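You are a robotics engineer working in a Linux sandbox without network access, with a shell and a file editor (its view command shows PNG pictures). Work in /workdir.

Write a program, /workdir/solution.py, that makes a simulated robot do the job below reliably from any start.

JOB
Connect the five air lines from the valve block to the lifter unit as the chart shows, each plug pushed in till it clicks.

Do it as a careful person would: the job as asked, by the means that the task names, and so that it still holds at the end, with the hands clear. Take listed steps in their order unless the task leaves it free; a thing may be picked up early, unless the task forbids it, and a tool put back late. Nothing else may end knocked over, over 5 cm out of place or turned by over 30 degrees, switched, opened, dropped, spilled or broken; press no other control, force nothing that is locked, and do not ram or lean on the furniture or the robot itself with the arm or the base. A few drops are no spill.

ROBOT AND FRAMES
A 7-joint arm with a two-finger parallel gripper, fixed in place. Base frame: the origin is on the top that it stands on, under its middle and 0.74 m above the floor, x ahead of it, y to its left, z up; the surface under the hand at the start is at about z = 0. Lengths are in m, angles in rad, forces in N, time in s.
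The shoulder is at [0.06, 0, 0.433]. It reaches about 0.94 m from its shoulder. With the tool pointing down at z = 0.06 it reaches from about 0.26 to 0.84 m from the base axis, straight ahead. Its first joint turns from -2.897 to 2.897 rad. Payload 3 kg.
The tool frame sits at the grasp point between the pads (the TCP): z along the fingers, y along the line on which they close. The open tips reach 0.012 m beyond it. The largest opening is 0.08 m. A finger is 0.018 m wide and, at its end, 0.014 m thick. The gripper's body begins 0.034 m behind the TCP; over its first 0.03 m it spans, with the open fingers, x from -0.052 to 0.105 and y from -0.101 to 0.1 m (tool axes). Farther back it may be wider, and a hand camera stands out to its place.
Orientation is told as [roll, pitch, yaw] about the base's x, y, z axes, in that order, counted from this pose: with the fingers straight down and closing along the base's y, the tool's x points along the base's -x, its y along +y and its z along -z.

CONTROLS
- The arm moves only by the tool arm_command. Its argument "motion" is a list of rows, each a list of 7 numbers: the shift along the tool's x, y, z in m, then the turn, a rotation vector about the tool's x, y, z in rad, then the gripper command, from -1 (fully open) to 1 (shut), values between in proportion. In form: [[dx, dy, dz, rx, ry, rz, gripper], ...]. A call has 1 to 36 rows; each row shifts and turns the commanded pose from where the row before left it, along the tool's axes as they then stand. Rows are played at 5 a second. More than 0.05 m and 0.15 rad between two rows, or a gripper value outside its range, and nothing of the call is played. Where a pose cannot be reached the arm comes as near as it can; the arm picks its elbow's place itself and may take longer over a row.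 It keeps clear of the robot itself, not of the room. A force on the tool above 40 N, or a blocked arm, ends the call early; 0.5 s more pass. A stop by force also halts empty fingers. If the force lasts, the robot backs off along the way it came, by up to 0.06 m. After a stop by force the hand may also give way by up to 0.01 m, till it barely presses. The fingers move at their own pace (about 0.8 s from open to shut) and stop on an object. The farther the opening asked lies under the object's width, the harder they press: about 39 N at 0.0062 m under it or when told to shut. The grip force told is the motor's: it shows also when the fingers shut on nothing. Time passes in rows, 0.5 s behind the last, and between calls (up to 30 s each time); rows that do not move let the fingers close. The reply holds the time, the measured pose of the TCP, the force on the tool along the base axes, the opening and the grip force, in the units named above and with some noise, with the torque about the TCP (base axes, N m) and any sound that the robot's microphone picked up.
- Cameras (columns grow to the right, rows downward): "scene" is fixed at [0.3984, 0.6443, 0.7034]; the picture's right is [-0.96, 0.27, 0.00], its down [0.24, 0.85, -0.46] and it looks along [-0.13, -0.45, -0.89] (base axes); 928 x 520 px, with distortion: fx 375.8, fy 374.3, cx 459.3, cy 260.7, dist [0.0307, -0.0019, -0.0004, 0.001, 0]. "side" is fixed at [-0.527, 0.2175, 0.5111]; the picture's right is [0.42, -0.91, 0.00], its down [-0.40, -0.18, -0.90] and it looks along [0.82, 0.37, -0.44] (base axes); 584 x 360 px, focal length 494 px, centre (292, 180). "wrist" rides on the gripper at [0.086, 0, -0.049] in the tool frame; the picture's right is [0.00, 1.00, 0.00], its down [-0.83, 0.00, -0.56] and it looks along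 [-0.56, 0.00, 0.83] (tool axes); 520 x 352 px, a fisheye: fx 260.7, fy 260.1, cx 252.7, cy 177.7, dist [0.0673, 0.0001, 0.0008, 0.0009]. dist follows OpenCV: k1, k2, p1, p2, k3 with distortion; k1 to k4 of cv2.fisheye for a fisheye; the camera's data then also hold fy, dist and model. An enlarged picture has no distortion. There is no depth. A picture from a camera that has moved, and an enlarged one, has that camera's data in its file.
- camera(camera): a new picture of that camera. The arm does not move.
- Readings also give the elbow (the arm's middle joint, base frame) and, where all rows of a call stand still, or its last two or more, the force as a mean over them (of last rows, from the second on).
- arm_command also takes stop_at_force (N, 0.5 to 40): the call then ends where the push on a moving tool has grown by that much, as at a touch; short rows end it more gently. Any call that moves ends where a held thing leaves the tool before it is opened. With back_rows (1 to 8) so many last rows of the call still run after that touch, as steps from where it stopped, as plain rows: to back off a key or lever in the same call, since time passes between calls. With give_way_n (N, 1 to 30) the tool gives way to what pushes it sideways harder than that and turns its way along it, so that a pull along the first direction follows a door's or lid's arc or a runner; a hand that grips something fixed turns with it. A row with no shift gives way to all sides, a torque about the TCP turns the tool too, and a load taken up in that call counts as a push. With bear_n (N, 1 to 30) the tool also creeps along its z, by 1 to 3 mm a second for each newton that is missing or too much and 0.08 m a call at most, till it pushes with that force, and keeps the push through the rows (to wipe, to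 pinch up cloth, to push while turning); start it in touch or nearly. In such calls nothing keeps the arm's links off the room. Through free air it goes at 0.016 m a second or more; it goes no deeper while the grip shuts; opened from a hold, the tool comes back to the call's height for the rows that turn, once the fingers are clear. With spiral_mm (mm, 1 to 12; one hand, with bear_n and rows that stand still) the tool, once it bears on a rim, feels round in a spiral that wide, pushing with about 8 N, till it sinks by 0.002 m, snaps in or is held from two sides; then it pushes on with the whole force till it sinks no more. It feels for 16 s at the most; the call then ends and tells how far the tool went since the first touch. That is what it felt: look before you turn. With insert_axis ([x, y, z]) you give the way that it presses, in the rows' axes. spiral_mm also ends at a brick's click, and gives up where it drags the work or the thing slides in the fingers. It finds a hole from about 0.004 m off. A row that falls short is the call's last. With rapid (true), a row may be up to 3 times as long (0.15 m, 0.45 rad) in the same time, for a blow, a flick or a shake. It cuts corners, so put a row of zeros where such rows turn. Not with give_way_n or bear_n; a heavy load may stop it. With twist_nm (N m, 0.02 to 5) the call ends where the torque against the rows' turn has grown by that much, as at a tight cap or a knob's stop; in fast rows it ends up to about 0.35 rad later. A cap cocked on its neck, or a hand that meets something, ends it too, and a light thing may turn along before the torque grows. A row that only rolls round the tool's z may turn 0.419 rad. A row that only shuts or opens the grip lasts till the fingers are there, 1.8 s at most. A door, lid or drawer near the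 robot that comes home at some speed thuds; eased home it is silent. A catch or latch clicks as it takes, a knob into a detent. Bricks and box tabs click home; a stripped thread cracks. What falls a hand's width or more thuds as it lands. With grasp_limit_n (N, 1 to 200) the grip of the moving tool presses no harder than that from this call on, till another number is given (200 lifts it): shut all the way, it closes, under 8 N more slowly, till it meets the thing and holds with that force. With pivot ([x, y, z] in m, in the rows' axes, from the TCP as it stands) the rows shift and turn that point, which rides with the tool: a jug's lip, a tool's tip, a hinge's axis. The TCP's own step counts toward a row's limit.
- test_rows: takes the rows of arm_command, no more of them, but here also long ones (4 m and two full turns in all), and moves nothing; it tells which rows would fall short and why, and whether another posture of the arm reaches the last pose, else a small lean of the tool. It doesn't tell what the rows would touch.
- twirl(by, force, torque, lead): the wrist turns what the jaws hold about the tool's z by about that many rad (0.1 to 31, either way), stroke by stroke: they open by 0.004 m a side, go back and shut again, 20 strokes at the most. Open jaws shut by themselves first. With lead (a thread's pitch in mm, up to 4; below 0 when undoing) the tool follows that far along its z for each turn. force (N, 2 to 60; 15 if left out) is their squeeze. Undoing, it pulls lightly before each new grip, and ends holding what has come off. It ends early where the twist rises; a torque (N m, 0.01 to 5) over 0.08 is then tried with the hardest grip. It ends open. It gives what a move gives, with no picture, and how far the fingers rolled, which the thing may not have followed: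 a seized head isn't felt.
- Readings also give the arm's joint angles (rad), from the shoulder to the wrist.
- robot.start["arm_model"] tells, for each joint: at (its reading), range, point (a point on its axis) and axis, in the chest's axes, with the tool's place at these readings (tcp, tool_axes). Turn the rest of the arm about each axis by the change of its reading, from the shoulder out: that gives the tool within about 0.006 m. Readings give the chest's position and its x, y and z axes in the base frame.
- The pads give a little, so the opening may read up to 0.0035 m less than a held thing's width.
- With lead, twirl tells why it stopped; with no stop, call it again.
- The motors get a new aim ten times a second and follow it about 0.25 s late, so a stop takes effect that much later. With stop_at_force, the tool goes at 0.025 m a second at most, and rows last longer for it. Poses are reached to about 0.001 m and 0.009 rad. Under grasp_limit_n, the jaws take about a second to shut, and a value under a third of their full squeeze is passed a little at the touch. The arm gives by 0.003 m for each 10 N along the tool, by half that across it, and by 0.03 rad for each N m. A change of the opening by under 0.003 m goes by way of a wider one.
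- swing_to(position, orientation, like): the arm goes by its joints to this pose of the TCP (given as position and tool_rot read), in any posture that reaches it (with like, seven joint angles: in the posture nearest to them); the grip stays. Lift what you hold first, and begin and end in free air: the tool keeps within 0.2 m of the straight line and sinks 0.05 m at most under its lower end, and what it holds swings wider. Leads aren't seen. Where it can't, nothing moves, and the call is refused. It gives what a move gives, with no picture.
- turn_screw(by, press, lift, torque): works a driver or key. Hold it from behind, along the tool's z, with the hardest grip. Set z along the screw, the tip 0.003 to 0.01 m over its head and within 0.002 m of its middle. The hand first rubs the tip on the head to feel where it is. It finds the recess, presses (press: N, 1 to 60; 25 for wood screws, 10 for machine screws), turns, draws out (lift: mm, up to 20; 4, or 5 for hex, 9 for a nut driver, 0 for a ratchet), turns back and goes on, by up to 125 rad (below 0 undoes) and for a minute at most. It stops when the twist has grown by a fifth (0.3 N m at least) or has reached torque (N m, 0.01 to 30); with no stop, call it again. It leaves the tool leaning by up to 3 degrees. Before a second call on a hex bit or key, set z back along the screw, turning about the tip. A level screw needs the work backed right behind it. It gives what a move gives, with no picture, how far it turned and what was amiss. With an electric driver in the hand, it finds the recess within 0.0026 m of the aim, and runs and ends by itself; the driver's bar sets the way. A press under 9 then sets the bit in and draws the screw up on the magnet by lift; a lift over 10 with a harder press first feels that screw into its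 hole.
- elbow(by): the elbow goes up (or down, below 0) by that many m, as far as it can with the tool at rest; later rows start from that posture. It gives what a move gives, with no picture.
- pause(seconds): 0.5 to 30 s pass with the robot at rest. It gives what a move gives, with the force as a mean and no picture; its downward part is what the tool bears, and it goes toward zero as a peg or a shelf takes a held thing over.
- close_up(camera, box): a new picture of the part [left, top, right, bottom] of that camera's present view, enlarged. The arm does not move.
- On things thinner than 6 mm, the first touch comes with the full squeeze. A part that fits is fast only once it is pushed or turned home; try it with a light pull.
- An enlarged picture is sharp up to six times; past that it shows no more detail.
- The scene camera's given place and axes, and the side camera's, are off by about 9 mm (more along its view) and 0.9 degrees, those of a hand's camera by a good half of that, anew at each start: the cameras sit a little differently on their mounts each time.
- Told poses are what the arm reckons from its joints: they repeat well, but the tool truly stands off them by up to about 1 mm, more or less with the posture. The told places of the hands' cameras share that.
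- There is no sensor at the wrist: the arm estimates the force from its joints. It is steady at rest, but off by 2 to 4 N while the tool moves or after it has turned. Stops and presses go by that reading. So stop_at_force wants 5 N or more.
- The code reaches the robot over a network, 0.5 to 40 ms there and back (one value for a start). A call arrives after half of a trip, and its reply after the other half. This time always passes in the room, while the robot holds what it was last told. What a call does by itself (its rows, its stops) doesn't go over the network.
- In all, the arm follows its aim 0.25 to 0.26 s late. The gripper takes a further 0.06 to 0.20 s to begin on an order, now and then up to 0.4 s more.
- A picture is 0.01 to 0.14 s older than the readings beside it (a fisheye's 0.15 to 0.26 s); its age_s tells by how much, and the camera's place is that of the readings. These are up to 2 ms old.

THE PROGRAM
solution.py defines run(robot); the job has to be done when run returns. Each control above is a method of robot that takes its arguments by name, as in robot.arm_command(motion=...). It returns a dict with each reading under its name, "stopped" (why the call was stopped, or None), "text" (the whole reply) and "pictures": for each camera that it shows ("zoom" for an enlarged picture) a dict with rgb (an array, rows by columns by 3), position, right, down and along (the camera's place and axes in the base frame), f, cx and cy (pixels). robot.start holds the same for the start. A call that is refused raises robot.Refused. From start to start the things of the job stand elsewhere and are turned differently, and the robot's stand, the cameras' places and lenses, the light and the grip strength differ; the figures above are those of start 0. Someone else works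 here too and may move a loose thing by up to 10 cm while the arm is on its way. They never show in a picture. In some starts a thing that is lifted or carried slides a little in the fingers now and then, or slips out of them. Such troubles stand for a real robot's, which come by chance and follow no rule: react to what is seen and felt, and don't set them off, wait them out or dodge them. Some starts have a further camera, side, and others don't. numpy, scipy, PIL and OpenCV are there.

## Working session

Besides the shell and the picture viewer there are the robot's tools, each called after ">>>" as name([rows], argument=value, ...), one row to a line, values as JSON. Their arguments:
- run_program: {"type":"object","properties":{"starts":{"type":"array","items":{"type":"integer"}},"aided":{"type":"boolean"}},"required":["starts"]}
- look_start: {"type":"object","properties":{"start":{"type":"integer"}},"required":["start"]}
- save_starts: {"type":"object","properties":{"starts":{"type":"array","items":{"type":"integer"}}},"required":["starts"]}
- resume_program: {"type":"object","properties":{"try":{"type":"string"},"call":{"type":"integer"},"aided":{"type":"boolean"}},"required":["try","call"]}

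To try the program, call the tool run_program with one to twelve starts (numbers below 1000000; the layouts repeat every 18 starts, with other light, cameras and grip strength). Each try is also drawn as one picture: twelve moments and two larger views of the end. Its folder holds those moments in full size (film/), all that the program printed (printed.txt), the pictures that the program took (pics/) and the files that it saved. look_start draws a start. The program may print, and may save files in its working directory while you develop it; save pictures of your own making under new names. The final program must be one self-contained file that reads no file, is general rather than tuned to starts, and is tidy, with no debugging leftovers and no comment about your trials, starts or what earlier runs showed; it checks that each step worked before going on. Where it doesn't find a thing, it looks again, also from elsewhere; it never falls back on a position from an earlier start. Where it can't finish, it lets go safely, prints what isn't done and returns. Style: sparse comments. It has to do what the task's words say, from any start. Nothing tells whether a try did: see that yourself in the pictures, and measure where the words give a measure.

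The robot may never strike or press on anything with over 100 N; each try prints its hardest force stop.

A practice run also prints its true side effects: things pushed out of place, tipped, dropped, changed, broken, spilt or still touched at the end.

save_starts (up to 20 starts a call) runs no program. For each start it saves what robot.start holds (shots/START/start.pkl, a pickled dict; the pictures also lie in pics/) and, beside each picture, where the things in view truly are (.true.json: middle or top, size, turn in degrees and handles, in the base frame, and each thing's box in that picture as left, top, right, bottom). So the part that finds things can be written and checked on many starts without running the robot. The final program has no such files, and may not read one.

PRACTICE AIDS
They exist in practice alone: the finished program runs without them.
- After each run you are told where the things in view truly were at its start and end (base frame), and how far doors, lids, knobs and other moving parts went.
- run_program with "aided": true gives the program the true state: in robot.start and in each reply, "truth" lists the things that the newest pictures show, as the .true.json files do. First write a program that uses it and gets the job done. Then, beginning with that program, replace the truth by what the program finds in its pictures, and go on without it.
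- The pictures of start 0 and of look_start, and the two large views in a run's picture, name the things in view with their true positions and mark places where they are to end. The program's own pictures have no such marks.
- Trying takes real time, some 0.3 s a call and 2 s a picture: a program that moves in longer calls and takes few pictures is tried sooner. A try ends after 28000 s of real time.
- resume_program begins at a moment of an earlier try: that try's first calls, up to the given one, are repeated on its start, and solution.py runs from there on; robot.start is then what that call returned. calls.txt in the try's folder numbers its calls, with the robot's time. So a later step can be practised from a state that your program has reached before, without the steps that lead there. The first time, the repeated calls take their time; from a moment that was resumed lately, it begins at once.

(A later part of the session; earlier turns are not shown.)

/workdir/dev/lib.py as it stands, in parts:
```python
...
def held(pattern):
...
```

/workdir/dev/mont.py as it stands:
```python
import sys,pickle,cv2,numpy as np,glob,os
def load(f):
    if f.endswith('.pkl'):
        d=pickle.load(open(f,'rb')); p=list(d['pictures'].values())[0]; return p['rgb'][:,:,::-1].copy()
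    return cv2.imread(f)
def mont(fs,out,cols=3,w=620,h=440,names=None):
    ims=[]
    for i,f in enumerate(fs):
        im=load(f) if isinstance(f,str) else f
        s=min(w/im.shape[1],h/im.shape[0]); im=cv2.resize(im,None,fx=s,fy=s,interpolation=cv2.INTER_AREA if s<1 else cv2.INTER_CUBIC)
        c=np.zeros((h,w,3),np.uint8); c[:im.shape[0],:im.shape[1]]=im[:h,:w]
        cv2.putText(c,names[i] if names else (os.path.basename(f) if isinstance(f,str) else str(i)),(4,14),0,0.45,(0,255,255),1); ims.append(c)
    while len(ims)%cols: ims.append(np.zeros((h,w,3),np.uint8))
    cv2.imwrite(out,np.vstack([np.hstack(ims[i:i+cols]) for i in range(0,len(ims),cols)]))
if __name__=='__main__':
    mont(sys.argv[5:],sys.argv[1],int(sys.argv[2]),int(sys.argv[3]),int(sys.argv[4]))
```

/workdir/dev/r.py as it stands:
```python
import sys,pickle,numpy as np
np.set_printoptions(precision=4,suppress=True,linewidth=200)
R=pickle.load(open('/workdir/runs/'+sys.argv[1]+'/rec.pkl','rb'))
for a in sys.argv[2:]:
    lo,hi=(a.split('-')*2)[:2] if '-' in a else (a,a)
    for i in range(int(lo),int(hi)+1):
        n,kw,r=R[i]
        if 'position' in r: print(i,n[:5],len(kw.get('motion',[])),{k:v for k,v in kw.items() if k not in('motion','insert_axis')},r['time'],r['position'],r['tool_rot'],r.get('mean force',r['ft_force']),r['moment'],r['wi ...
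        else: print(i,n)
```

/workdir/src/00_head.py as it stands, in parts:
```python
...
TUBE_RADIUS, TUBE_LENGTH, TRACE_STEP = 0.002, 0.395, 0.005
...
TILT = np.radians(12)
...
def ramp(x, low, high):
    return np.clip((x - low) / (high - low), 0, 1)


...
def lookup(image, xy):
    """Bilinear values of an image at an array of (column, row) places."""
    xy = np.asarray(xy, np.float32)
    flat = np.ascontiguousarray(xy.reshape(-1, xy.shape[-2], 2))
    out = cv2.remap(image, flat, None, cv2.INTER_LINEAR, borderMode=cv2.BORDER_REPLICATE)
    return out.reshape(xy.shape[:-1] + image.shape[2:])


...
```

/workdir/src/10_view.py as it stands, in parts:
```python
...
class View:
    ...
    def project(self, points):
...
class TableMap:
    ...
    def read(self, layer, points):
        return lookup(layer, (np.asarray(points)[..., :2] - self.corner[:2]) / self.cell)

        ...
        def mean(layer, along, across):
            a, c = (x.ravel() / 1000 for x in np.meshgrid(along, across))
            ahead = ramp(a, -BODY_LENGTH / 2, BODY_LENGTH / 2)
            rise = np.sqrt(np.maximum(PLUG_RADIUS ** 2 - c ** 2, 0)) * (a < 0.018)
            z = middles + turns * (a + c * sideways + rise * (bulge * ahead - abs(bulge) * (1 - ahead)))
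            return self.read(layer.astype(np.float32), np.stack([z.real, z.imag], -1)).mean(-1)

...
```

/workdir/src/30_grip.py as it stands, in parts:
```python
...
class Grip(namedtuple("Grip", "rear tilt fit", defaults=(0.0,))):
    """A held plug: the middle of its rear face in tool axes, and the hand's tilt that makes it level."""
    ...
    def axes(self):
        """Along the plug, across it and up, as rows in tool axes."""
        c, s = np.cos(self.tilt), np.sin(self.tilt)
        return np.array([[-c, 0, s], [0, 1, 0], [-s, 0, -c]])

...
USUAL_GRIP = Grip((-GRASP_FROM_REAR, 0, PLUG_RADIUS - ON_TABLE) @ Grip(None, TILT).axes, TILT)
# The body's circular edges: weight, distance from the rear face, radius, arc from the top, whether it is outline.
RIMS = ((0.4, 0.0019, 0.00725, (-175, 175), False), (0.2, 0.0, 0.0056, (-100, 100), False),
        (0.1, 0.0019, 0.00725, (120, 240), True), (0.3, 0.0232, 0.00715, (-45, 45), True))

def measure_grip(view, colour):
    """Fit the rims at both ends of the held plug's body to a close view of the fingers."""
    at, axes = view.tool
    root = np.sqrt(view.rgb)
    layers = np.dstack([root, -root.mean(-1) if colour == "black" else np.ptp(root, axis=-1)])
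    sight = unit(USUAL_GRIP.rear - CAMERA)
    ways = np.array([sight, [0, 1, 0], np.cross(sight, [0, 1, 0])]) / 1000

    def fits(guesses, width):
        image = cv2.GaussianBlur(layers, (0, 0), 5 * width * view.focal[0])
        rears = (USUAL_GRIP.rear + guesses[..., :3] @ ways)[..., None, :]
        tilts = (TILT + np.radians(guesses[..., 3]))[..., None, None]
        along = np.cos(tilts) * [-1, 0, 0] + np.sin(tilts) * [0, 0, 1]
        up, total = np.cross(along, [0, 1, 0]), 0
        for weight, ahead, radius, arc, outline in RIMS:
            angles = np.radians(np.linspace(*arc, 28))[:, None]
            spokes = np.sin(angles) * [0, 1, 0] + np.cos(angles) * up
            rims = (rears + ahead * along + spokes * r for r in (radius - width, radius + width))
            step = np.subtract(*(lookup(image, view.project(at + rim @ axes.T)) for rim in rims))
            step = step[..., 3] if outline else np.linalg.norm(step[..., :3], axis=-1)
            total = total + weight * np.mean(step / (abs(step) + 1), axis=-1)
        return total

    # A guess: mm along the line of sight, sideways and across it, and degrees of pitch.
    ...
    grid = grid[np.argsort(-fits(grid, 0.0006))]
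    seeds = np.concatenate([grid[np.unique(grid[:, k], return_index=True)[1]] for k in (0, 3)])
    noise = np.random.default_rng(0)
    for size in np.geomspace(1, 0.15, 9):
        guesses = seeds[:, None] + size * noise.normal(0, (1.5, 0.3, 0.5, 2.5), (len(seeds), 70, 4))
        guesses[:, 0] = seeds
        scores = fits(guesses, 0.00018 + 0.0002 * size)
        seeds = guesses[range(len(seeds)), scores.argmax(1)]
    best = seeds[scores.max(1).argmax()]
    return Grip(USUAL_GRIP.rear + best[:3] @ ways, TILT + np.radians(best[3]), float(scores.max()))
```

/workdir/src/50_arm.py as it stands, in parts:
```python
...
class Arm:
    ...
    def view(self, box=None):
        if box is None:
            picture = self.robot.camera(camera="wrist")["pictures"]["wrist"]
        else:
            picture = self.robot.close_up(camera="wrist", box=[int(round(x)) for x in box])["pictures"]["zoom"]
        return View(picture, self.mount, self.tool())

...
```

View /workdir/v/m.png

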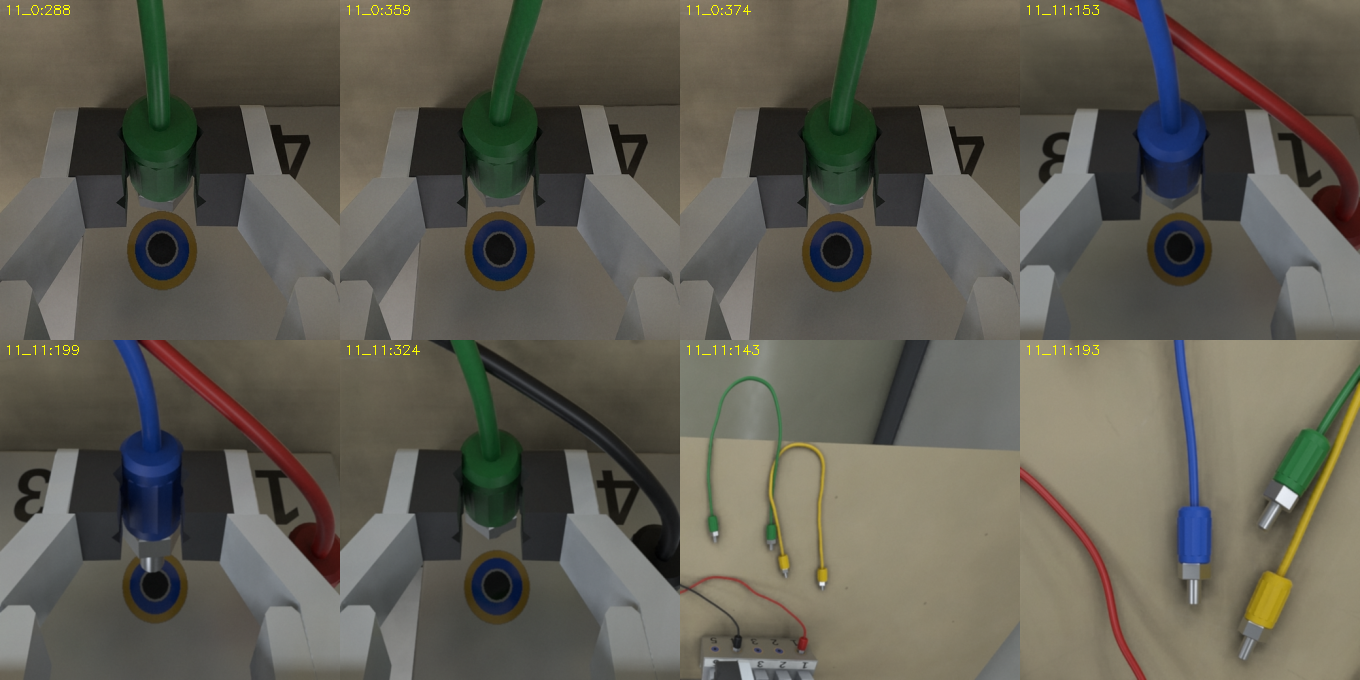

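```bash
cd /workdir; cat dev/t5.py; grep -E "^\[(17[2-9]) " runs/011_start0/log.txt | cut -c1-200; python dev/r.py 011_start0 72-74; python dev/r.py 011_start11 28-29 186-187; python -c "
import pickle;R=pickle.load(open('runs/011_start0/rec.pkl','rb'));print([j['range'] for j in R[0][2]['arm_model']['joints']] if 'joints' in R[0][2]['arm_model'] else R[0][2]['arm_model'])"; grep -h "took 0.00" runs/011_*/log.txt | cut -d' ' -f4-9 | paste -sd'|'; cd dev; python - <<'E'
from lib import *
H=held('../runs/011_*'); print(len(H))
mont([cv2.imread(h[0])[60:420,140:380] for h in H],'../v/m.png',10,136,204,[f'{i}' for i in range(len(H))]); print(cv2.imread(H[0][0]).shape)
E
```

```text
from lib import *
import lib
H=held(sys.argv[1] if len(sys.argv)>1 else '../runs/009_*'); ims=[]; N=[]
for f,v,c,t in H:
    L=[]; lib.log=lambda *a:L.append(a)
    t0=time.time(); g=measure_grip(v,c); at,ax=v.tool
    U=USUAL_GRIP.axes; mid=g.rear+0.021*g.axes[0]; tm=(t['centre']-at)@ax
    d=ax@g.axes[0]
    print(f[8:-9].replace('/pics',''),c[:3],'est',(U@mid)*1000,'err',(U@(mid-tm))*1000,'tilt %.1f true %d'%(np.degrees(np.arccos(-d[2])),t['tilt']),round(g.fit,2),'%.2f'%(time.time()-t0))
    im=cv2.resize((255*(v.rgb[:,:,::-1]/255)**0.75).astype(np.uint8),None,fx=2,fy=2)
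    for _,a,r,sp,_ in RIMS:
        A=np.radians(np.linspace(*sp,24)); P=at+(g.rear+a*g.axes[0]+r*(np.outer(np.sin(A),g.axes[1])+np.outer(np.cos(A),g.axes[2])))@ax.T
        for x,y in v.project(P): cv2.circle(im,(int(2*x+1),int(2*y+1)),1,(255,255,0),-1)
    ims.append(im[180:700,340:700]); N.append(f[12:-9].replace('/pics',''))
k=[int(x) for x in sys.argv[2].split(',')] if len(sys.argv)>2 else range(min(12,len(ims)))
mont([ims[i] for i in k],'../v/m.png',4,300,433,[N[i] for i in k])
[172 156s] BLOCKED its plug cannot be reached
[173 156s] drag 0.4451 [0.013 0.389 0.007] [-0.017  0.025  0.   ] 78.33 0 0.182
[179 171s] took 0 0.0003 [0.16 0.44 0.97] [2.145, 1.306, -0.62, 1.325, 0.906, 0.799, 1.34]
[179 171s] FAILED black the fingers did not shut on it
72 arm_c 6 {} 67.9 [0.0411, 0.4964, 0.0338] [0.004, -0.003, -0.581] [-1.5, 0.5, 1.7] [0.19, -0.35, -0.02] 0.0164  
73 arm_c 5 {'stop_at_force': 14} 69.4 [0.0412, 0.4959, 0.0126] [0.002, -0.002, -0.581] [-0.5, -0.3, 3.0] [-0.19, 0.08, 0.11] 0.0164  
74 arm_c 3 {} 70.3 [0.0413, 0.4959, 0.0126] [0.002, -0.002, -0.581] [-0.36, -0.72, 3.29] [-0.12, 0.12, 0.05] 0.0024 stopped in row 1: the force on the tool  
28 arm_c 6 {} 33.4 [0.4292, 0.5284, 0.0342] [0.0, 0.002, 0.096] [-1.6, -1.6, -0.3] [0.11, -0.06, 0.05] 0.016  
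29 arm_c 5 {'stop_at_force': 14} 35.2 [0.4288, 0.5293, 0.0132] [0.0, 0.002, 0.096] [1.5, 2.1, 1.1] [-0.1, -0.01, 0.04] 0.016 stopped in row 5: the force on the tool  
186 arm_c 7 {} 298.6 [0.6142, 0.3671, 0.0353] [0.005, -0.211, -0.836] [3.0, 1.8, 2.6] [-0.33, 0.22, -0.2] 0.0285  
187 arm_c 5 {'stop_at_force': 14} 300.4 [0.6139, 0.3653, 0.0148] [0.003, -0.21, -0.836] [-1.8, -1.8, -0.3] [0.1, -0.11, 0.09] 0.0285 stopped in row 5: the force on the tool  
{'at': [1.27426, -0.39357, 0.2604, 2.63143, 0.12776, 0.89658, 1.43449], 'range': [[-2.86234, 2.86234], [-1.72788, 1.72788], [-2.86234, 2.86234], [0.10472, 3.03687], [-2.86234, 2.86234], [-0.57596, 3.12414], [-3.64774, 2.07694]], 'point': [[0.06, 0.0, 0.0], [0.06, 0.0, 0.0], [0.0246, -0.1159, 0.2919], [0.0258, -0.0393, 0.3224], [0.0626, 0.3098, 0.1463], [0.0626, 0.3098, 0.1463], [0.0744, 0.3969, 0.0392]], 'axis': [[0.0, 0.0, 1.0], [-0.9563, 0.2923, 0.0], [-0.1121, -0.3667, 0.9235], [-0.9936, 0.055, -0.0987], [0.1049, 0.7735, -0.6251], [-0.9908, 0.135, 0.0007], [-0.0009, -0.0009, -1.0]], 'slides': [False, False, False, False, False, False, False], 'tcp': [0.0743, 0.3969, -0.0608], 'tool_axes': [[-1.0, -0.0009, 0.0009], [-0.0009, 1.0, -0.0009], [-0.0009, -0.0009, -1.0]]}
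0.0024 0.0002 [ 0.69 -1.1 |0.0024 0 [-1.09  0.42 |0.0024 0.0004 [-0.36 -0.72  3.29]|0.0024 0.0001 [0.06 1.33 2.43] [2.089,|0.0024 0.0002 [ 0.06 -0.13 |0.0024 0.0002 [-0.76 -0.88  3.16]|0.0032 0.0006 [-0.07  0.82 -1.35]|0.0024 0.0001 [-0.34 -0.03  1.41]|0.0024 0.0003 [1.3  0.79 1.1|0.0024 0.0002 [ 0.18  0.69|0.0024 -0.0001 [-0.68  1.16 |0.0024 0.0004 [ 1.8  -1.18|0.0024 0.0004 [ 1.45  0.15|0.0028 0.0004 [0.61 0.7  1.2|0.0028 0.0002 [-1.12  2.18 |0.0026 0.0003 [-0.26 -0.25  3.18]|0.003 0.0002 [-0.2  -0.79 |0.0028 0.0001 [0.6  0.81 0.47]|0.0026 0 [-0.47 -0.56 -0.28] [0.885,|0.0028 0.0006 [-0.72 -0.82  1.37]|0.0026 0.0012 [-0.47 -0.54  4.67]|0.0026 0.001323 [-1.49 -2.42  2.47]|0.0026 0.0009 [ 0.67 -0.63 |0.0032 0.0012 [ 0.09 -0.44 |0.0026 0.0036 [-2.62 -4.03 12.31] [1.038,|0.0026 0.001 [-1.33  0.97 -1.6|0.0026 0.0003 [ 0.8  -0.41|0.0029 0.0002 [-0.53 -0.9  
36
(520, 520, 3)
```

View /workdir/v/m.png

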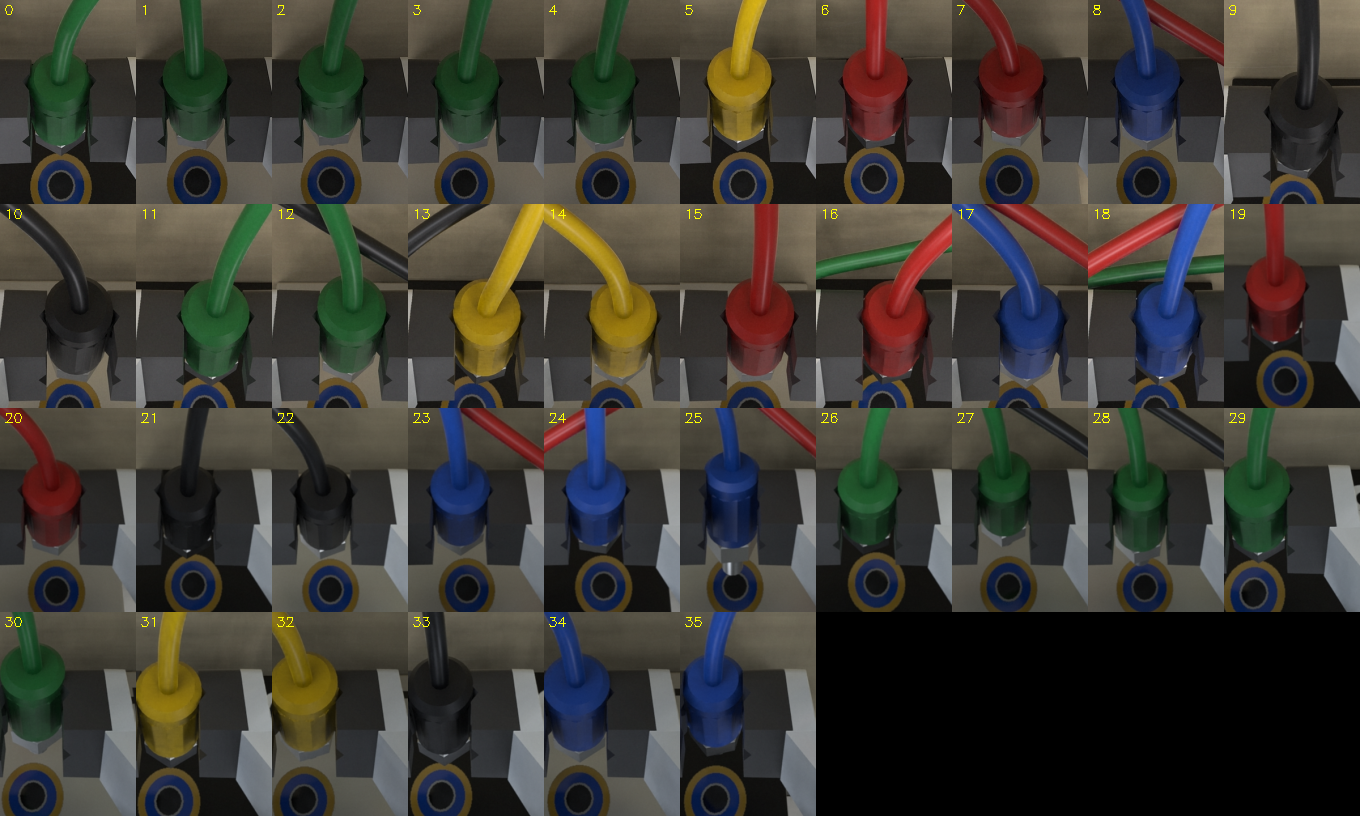

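```bash
cd /workdir; python - <<'E'
s=open('src/30_grip.py').read()
s=s.replace('''    layers = np.dstack([root, -root.mean(-1) if colour == "black" else np.ptp(root, axis=-1)])
''','''    layers = np.dstack([root, root @ np.float32(TINTS[colour])])
''')
s=s.replace('''

def measure_grip''','''TINTS = {"red": (1, -1, 0), "blue": (-1, 0, 1), "yellow": (0.5, 0.5, -1), "black": (-0.3, -0.4, -0.3), "green": (-1, 1, 0)}


def measure_grip''')
s=s.replace('''        return total
''','''        return total - 0.012 * np.log1p((guesses[..., [0, 2, 3]] / (3, 3, 4)) ** 2).sum(-1)
''')
open('src/30_grip.py','w').write(s)
E
cat > dev/t5.py <<'E'
from lib import *
H=[h for a in sys.argv[1].split(',') for h in held(f'../runs/{int(a):03d}_*')]; ims=[]; N=[]; E=[]
for i,(f,v,c,t) in enumerate(H):
    g=measure_grip(v,c); at,ax=v.tool
    U=USUAL_GRIP.axes; mid=g.rear+0.021*g.axes[0]; tm=(t['centre']-at)@ax
    d=ax@g.axes[0]; e=(U@(mid-tm))*1000; te=np.degrees(np.arccos(-d[2]))-t['tilt']; E.append([*e,te,g.fit])
    if abs(e[0])>2.5 or abs(e[2])>1.5 or abs(te)>2.5 or abs(t['tilt']-90)>3 or g.fit<0.45:
        print(i,f[8:-9].replace('/pics',''),c[:3],'est',(U@(g.rear-USUAL_GRIP.rear)*1000).round(1),'err',e.round(1),'tilt err %.1f true %d'%(te,t['tilt']),round(g.fit,2))
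        im=cv2.resize((255*(v.rgb[:,:,::-1]/255)**0.75).astype(np.uint8),None,fx=2,fy=2)
        for _,a,r,sp,_ in RIMS:
            A=np.radians(np.linspace(*sp,24)); P=at+(g.rear+a*g.axes[0]+r*(np.outer(np.sin(A),g.axes[1])+np.outer(np.cos(A),g.axes[2])))@ax.T
            for x,y in v.project(P): cv2.circle(im,(int(2*x+1),int(2*y+1)),2,(255,255,0),-1)
        ims.append(im[140:760,300:740]); N.append(str(i))
print(len(E),np.median(E,0),np.median(np.abs(E),0))
if ims: mont(ims[:18],'../v/m.png',6,220,310,N)
E
cd dev; python t5.py 9,11
```

```text
7 009_start11/071 gre est [-3.2 -1.1 -0.5] err [-0.6 -0.9 -0.4] tilt err -0.8 true 91 0.41
9 009_start11/110 bla est [-1.9 -1.8 -3.8] err [-0.2 -1.5 -1. ] tilt err -0.6 true 97 0.56
37 011_start11/234 blu est [-9.9 -2.   3.1] err [-11.8  -1.2   3.2] tilt err -16.9 true 107 0.49
39 011_start11/367 gre est [ 2.1 -1.8 -4.3] err [-1.3 -1.8 -0.3] tilt err -1.0 true 92 0.44
40 011_start11/383 gre est [ 3.4 -1.7 -2.3] err [ 0.5 -1.6 -0.4] tilt err -0.6 true 97 0.47
48 [ 0.631  0.079  0.138 -0.515  0.568] [0.862 1.042 0.36  0.515 0.568]
```

```bash
cd /workdir; cat > dev/t9.py <<'E'
from lib import *
import lib,inspect
H=[h for a in (9,11) for h in held(f'../runs/{a:03d}_*')]
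src=open('../src/30_grip.py').read()
src=src[src.index('def measure_grip'):].replace("    best = seeds[","    return seeds, scores.max(1), ways\n    best = seeds[").replace('0.012 * np.log1p','PRIOR * np.log1p')
def trial(name,**kw):
    G=dict(vars(lib)); G.update(kw); exec(src,G); out=[]
    for i in (7,9,13,14,15,21,33,37,39,40,45):
        f,v,c,t=H[i]; S,sc,ways=G['measure_grip'](v,c); at,ax=v.tool; ok=[]
        for s in S:
            g=Grip(USUAL_GRIP.rear+s[:3]@ways,TILT+np.radians(s[3])); e=USUAL_GRIP.axes@(g.rear+0.021*g.axes[0]-(t['centre']-at)@ax)*1000
            ok.append(abs(e[0])<5 and abs(e[2])<2.5 and abs(np.degrees(np.arccos(-(ax@g.axes[0])[2]))-t['tilt'])<7)
        ok=np.array(ok); out.append('%d:%.2f/%.2f'%(i,max(sc[ok],default=0),sc[~ok].max()))
    print(name,*out)
trial('p0',PRIOR=0)
trial('more',PRIOR=0,RIMS=((0.3, 0.0019, 0.00725, (-175, 175), False), (0.15, 0.0, 0.0056, (-100, 100), False),(0.25, 0.0019, 0.00725, (105, 255), True), (0.3, 0.0232, 0.00715, (-60, 60), True)))
trial('root',PRIOR=0,RIMS=((0.3, 0.0019, 0.00725, (-175, 175), False), (0.15, 0.0, 0.0056, (-100, 100), False),(0.2, 0.0019, 0.00725, (105, 255), True), (0.25, 0.0232, 0.00715, (-60, 60), True),(0.1,0,0.002,(-100,100),False)))
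E
cd dev; python t9.py
```

```text
p0 7:0.42/0.49 9:0.59/0.51 13:0.51/0.49 14:0.50/0.45 15:0.49/0.49 21:0.48/0.43 33:0.46/0.42 37:0.56/0.53 39:0.46/0.45 40:0.50/0.47 45:0.54/0.46
more 7:0.36/0.44 9:0.58/0.51 13:0.49/0.44 14:0.49/0.43 15:0.48/0.44 21:0.40/0.37 33:0.44/0.39 37:0.56/0.53 39:0.45/0.41 40:0.47/0.44 45:0.54/0.44
root 7:0.37/0.42 9:0.58/0.47 13:0.50/0.41 14:0.50/0.40 15:0.49/0.41 21:0.44/0.39 33:0.47/0.37 37:0.55/0.48 39:0.45/0.38 40:0.48/0.41 45:0.55/0.42
```

```bash
cd /workdir; python - <<'E'
s=open('src/30_grip.py').read()
s=s.replace('''    layers = np.dstack([root, root @ np.float32(TINTS[colour])])
''','''    tint = root @ np.float32(TINTS[colour])
    low, high = np.percentile(tint, (15, 40)) if colour == "black" else np.percentile(tint, 99) * np.r_[0.1, 0.3]
    layers = np.dstack([root.mean(-1), tint, ramp(tint, low, high)]).astype(np.float32)
''')
s=s.replace('''            step = np.subtract(*(lookup(image, view.project(at + rim @ axes.T)) for rim in rims))
            step = step[..., 3] if outline else np.linalg.norm(step[..., :3], axis=-1)
''','''            inner, outer = (lookup(image, view.project(at + rim @ axes.T)) for rim in rims)
            step = inner - outer
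            step = step[..., 1] * inner[..., 2] if outline else 3 * abs(step[..., 0]) * inner[..., 2] * outer[..., 2]
''')
open('src/30_grip.py','w').write(s)
s=open('dev/t9.py').read()
s=s[:s.index("trial('p0'")]+'''
trial('a',PRIOR=0,RIMS=((0.2, 0.0019, 0.00725, (-70, 70), False), (0.15, 0.0, 0.0056, (-100, 100), False),(0.3, 0.0019, 0.00725, (95, 265), True), (0.25, 0.0232, 0.00715, (-60, 60), True),(0.1,0,0.002,(-100,100),False)))
trial('b',PRIOR=0,RIMS=((0.15, 0.0019, 0.00725, (-70, 70), False), (0.15, 0.0, 0.0056, (-140, 140), False),(0.3, 0.0019, 0.00725, (95, 265), True), (0.25, 0.0232, 0.00715, (-50, 50), True),(0.15,0,0.002,(-100,100),False)))
'''
s=s.replace("(7,9,13,14,15,21,33,37,39,40,45)","(7,9,13,15,17,21,22,33,34,37,39,40,45)")
open('dev/t9.py','w').write(s)
E
cd dev; python t9.py
```

```text
a 7:0.35/0.30 9:0.62/0.47 13:0.51/0.38 15:0.48/0.45 17:0.65/0.52 21:0.46/0.44 22:0.59/0.46 33:0.50/0.41 34:0.59/0.50 37:0.56/0.47 39:0.48/0.36 40:0.50/0.39 45:0.58/0.44
b 7:0.32/0.30 9:0.62/0.49 13:0.51/0.38 15:0.49/0.42 17:0.64/0.54 21:0.47/0.45 22:0.60/0.47 33:0.48/0.44 34:0.60/0.53 37:0.55/0.46 39:0.47/0.35 40:0.50/0.40 45:0.60/0.45
```

```bash
cd /workdir; python - <<'E'
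s=open('src/30_grip.py').read()
a=s.index('RIMS = ('); b=s.index('TINTS =')
s=s[:a]+'''RIMS = ((0.1, 0.0, TUBE_RADIUS, (-100, 100), False), (0.15, 0.0, 0.0056, (-100, 100), False),
        (0.2, 0.0019, 0.00725, (-70, 70), False), (0.3, 0.0019, 0.00725, (95, 265), True),
        (0.25, 0.0232, 0.00715, (-60, 60), True))
'''+s[b:]
open('src/30_grip.py','w').write(s)
E
cd dev; python t5.py 9,11
```

```text
7 009_start11/071 gre est [-2.4 -1.1 -0.9] err [ 0.2 -0.9 -0.8] tilt err -0.8 true 91 0.34
9 009_start11/110 bla est [-2.  -1.8 -3.8] err [-0.2 -1.5 -0.9] tilt err -0.5 true 97 0.59
29 011_start1/315 blu est [4.5 0.9 0.4] err [3.5 0.9 0.1] tilt err -0.2 true 90 0.53
37 011_start11/234 blu est [ 4.1 -2.1 -6.8] err [ 1.3 -1.3 -0.6] tilt err -0.2 true 107 0.49
39 011_start11/367 gre est [ 4.2 -1.8 -5.2] err [ 0.8 -1.7 -1.1] tilt err -0.6 true 92 0.45
40 011_start11/383 gre est [ 5.7 -1.7 -3.3] err [ 2.8 -1.6 -1.1] tilt err 0.1 true 97 0.46
48 [ 1.204  0.1   -0.108 -0.404  0.564] [1.229 1.046 0.305 0.404 0.564]
```

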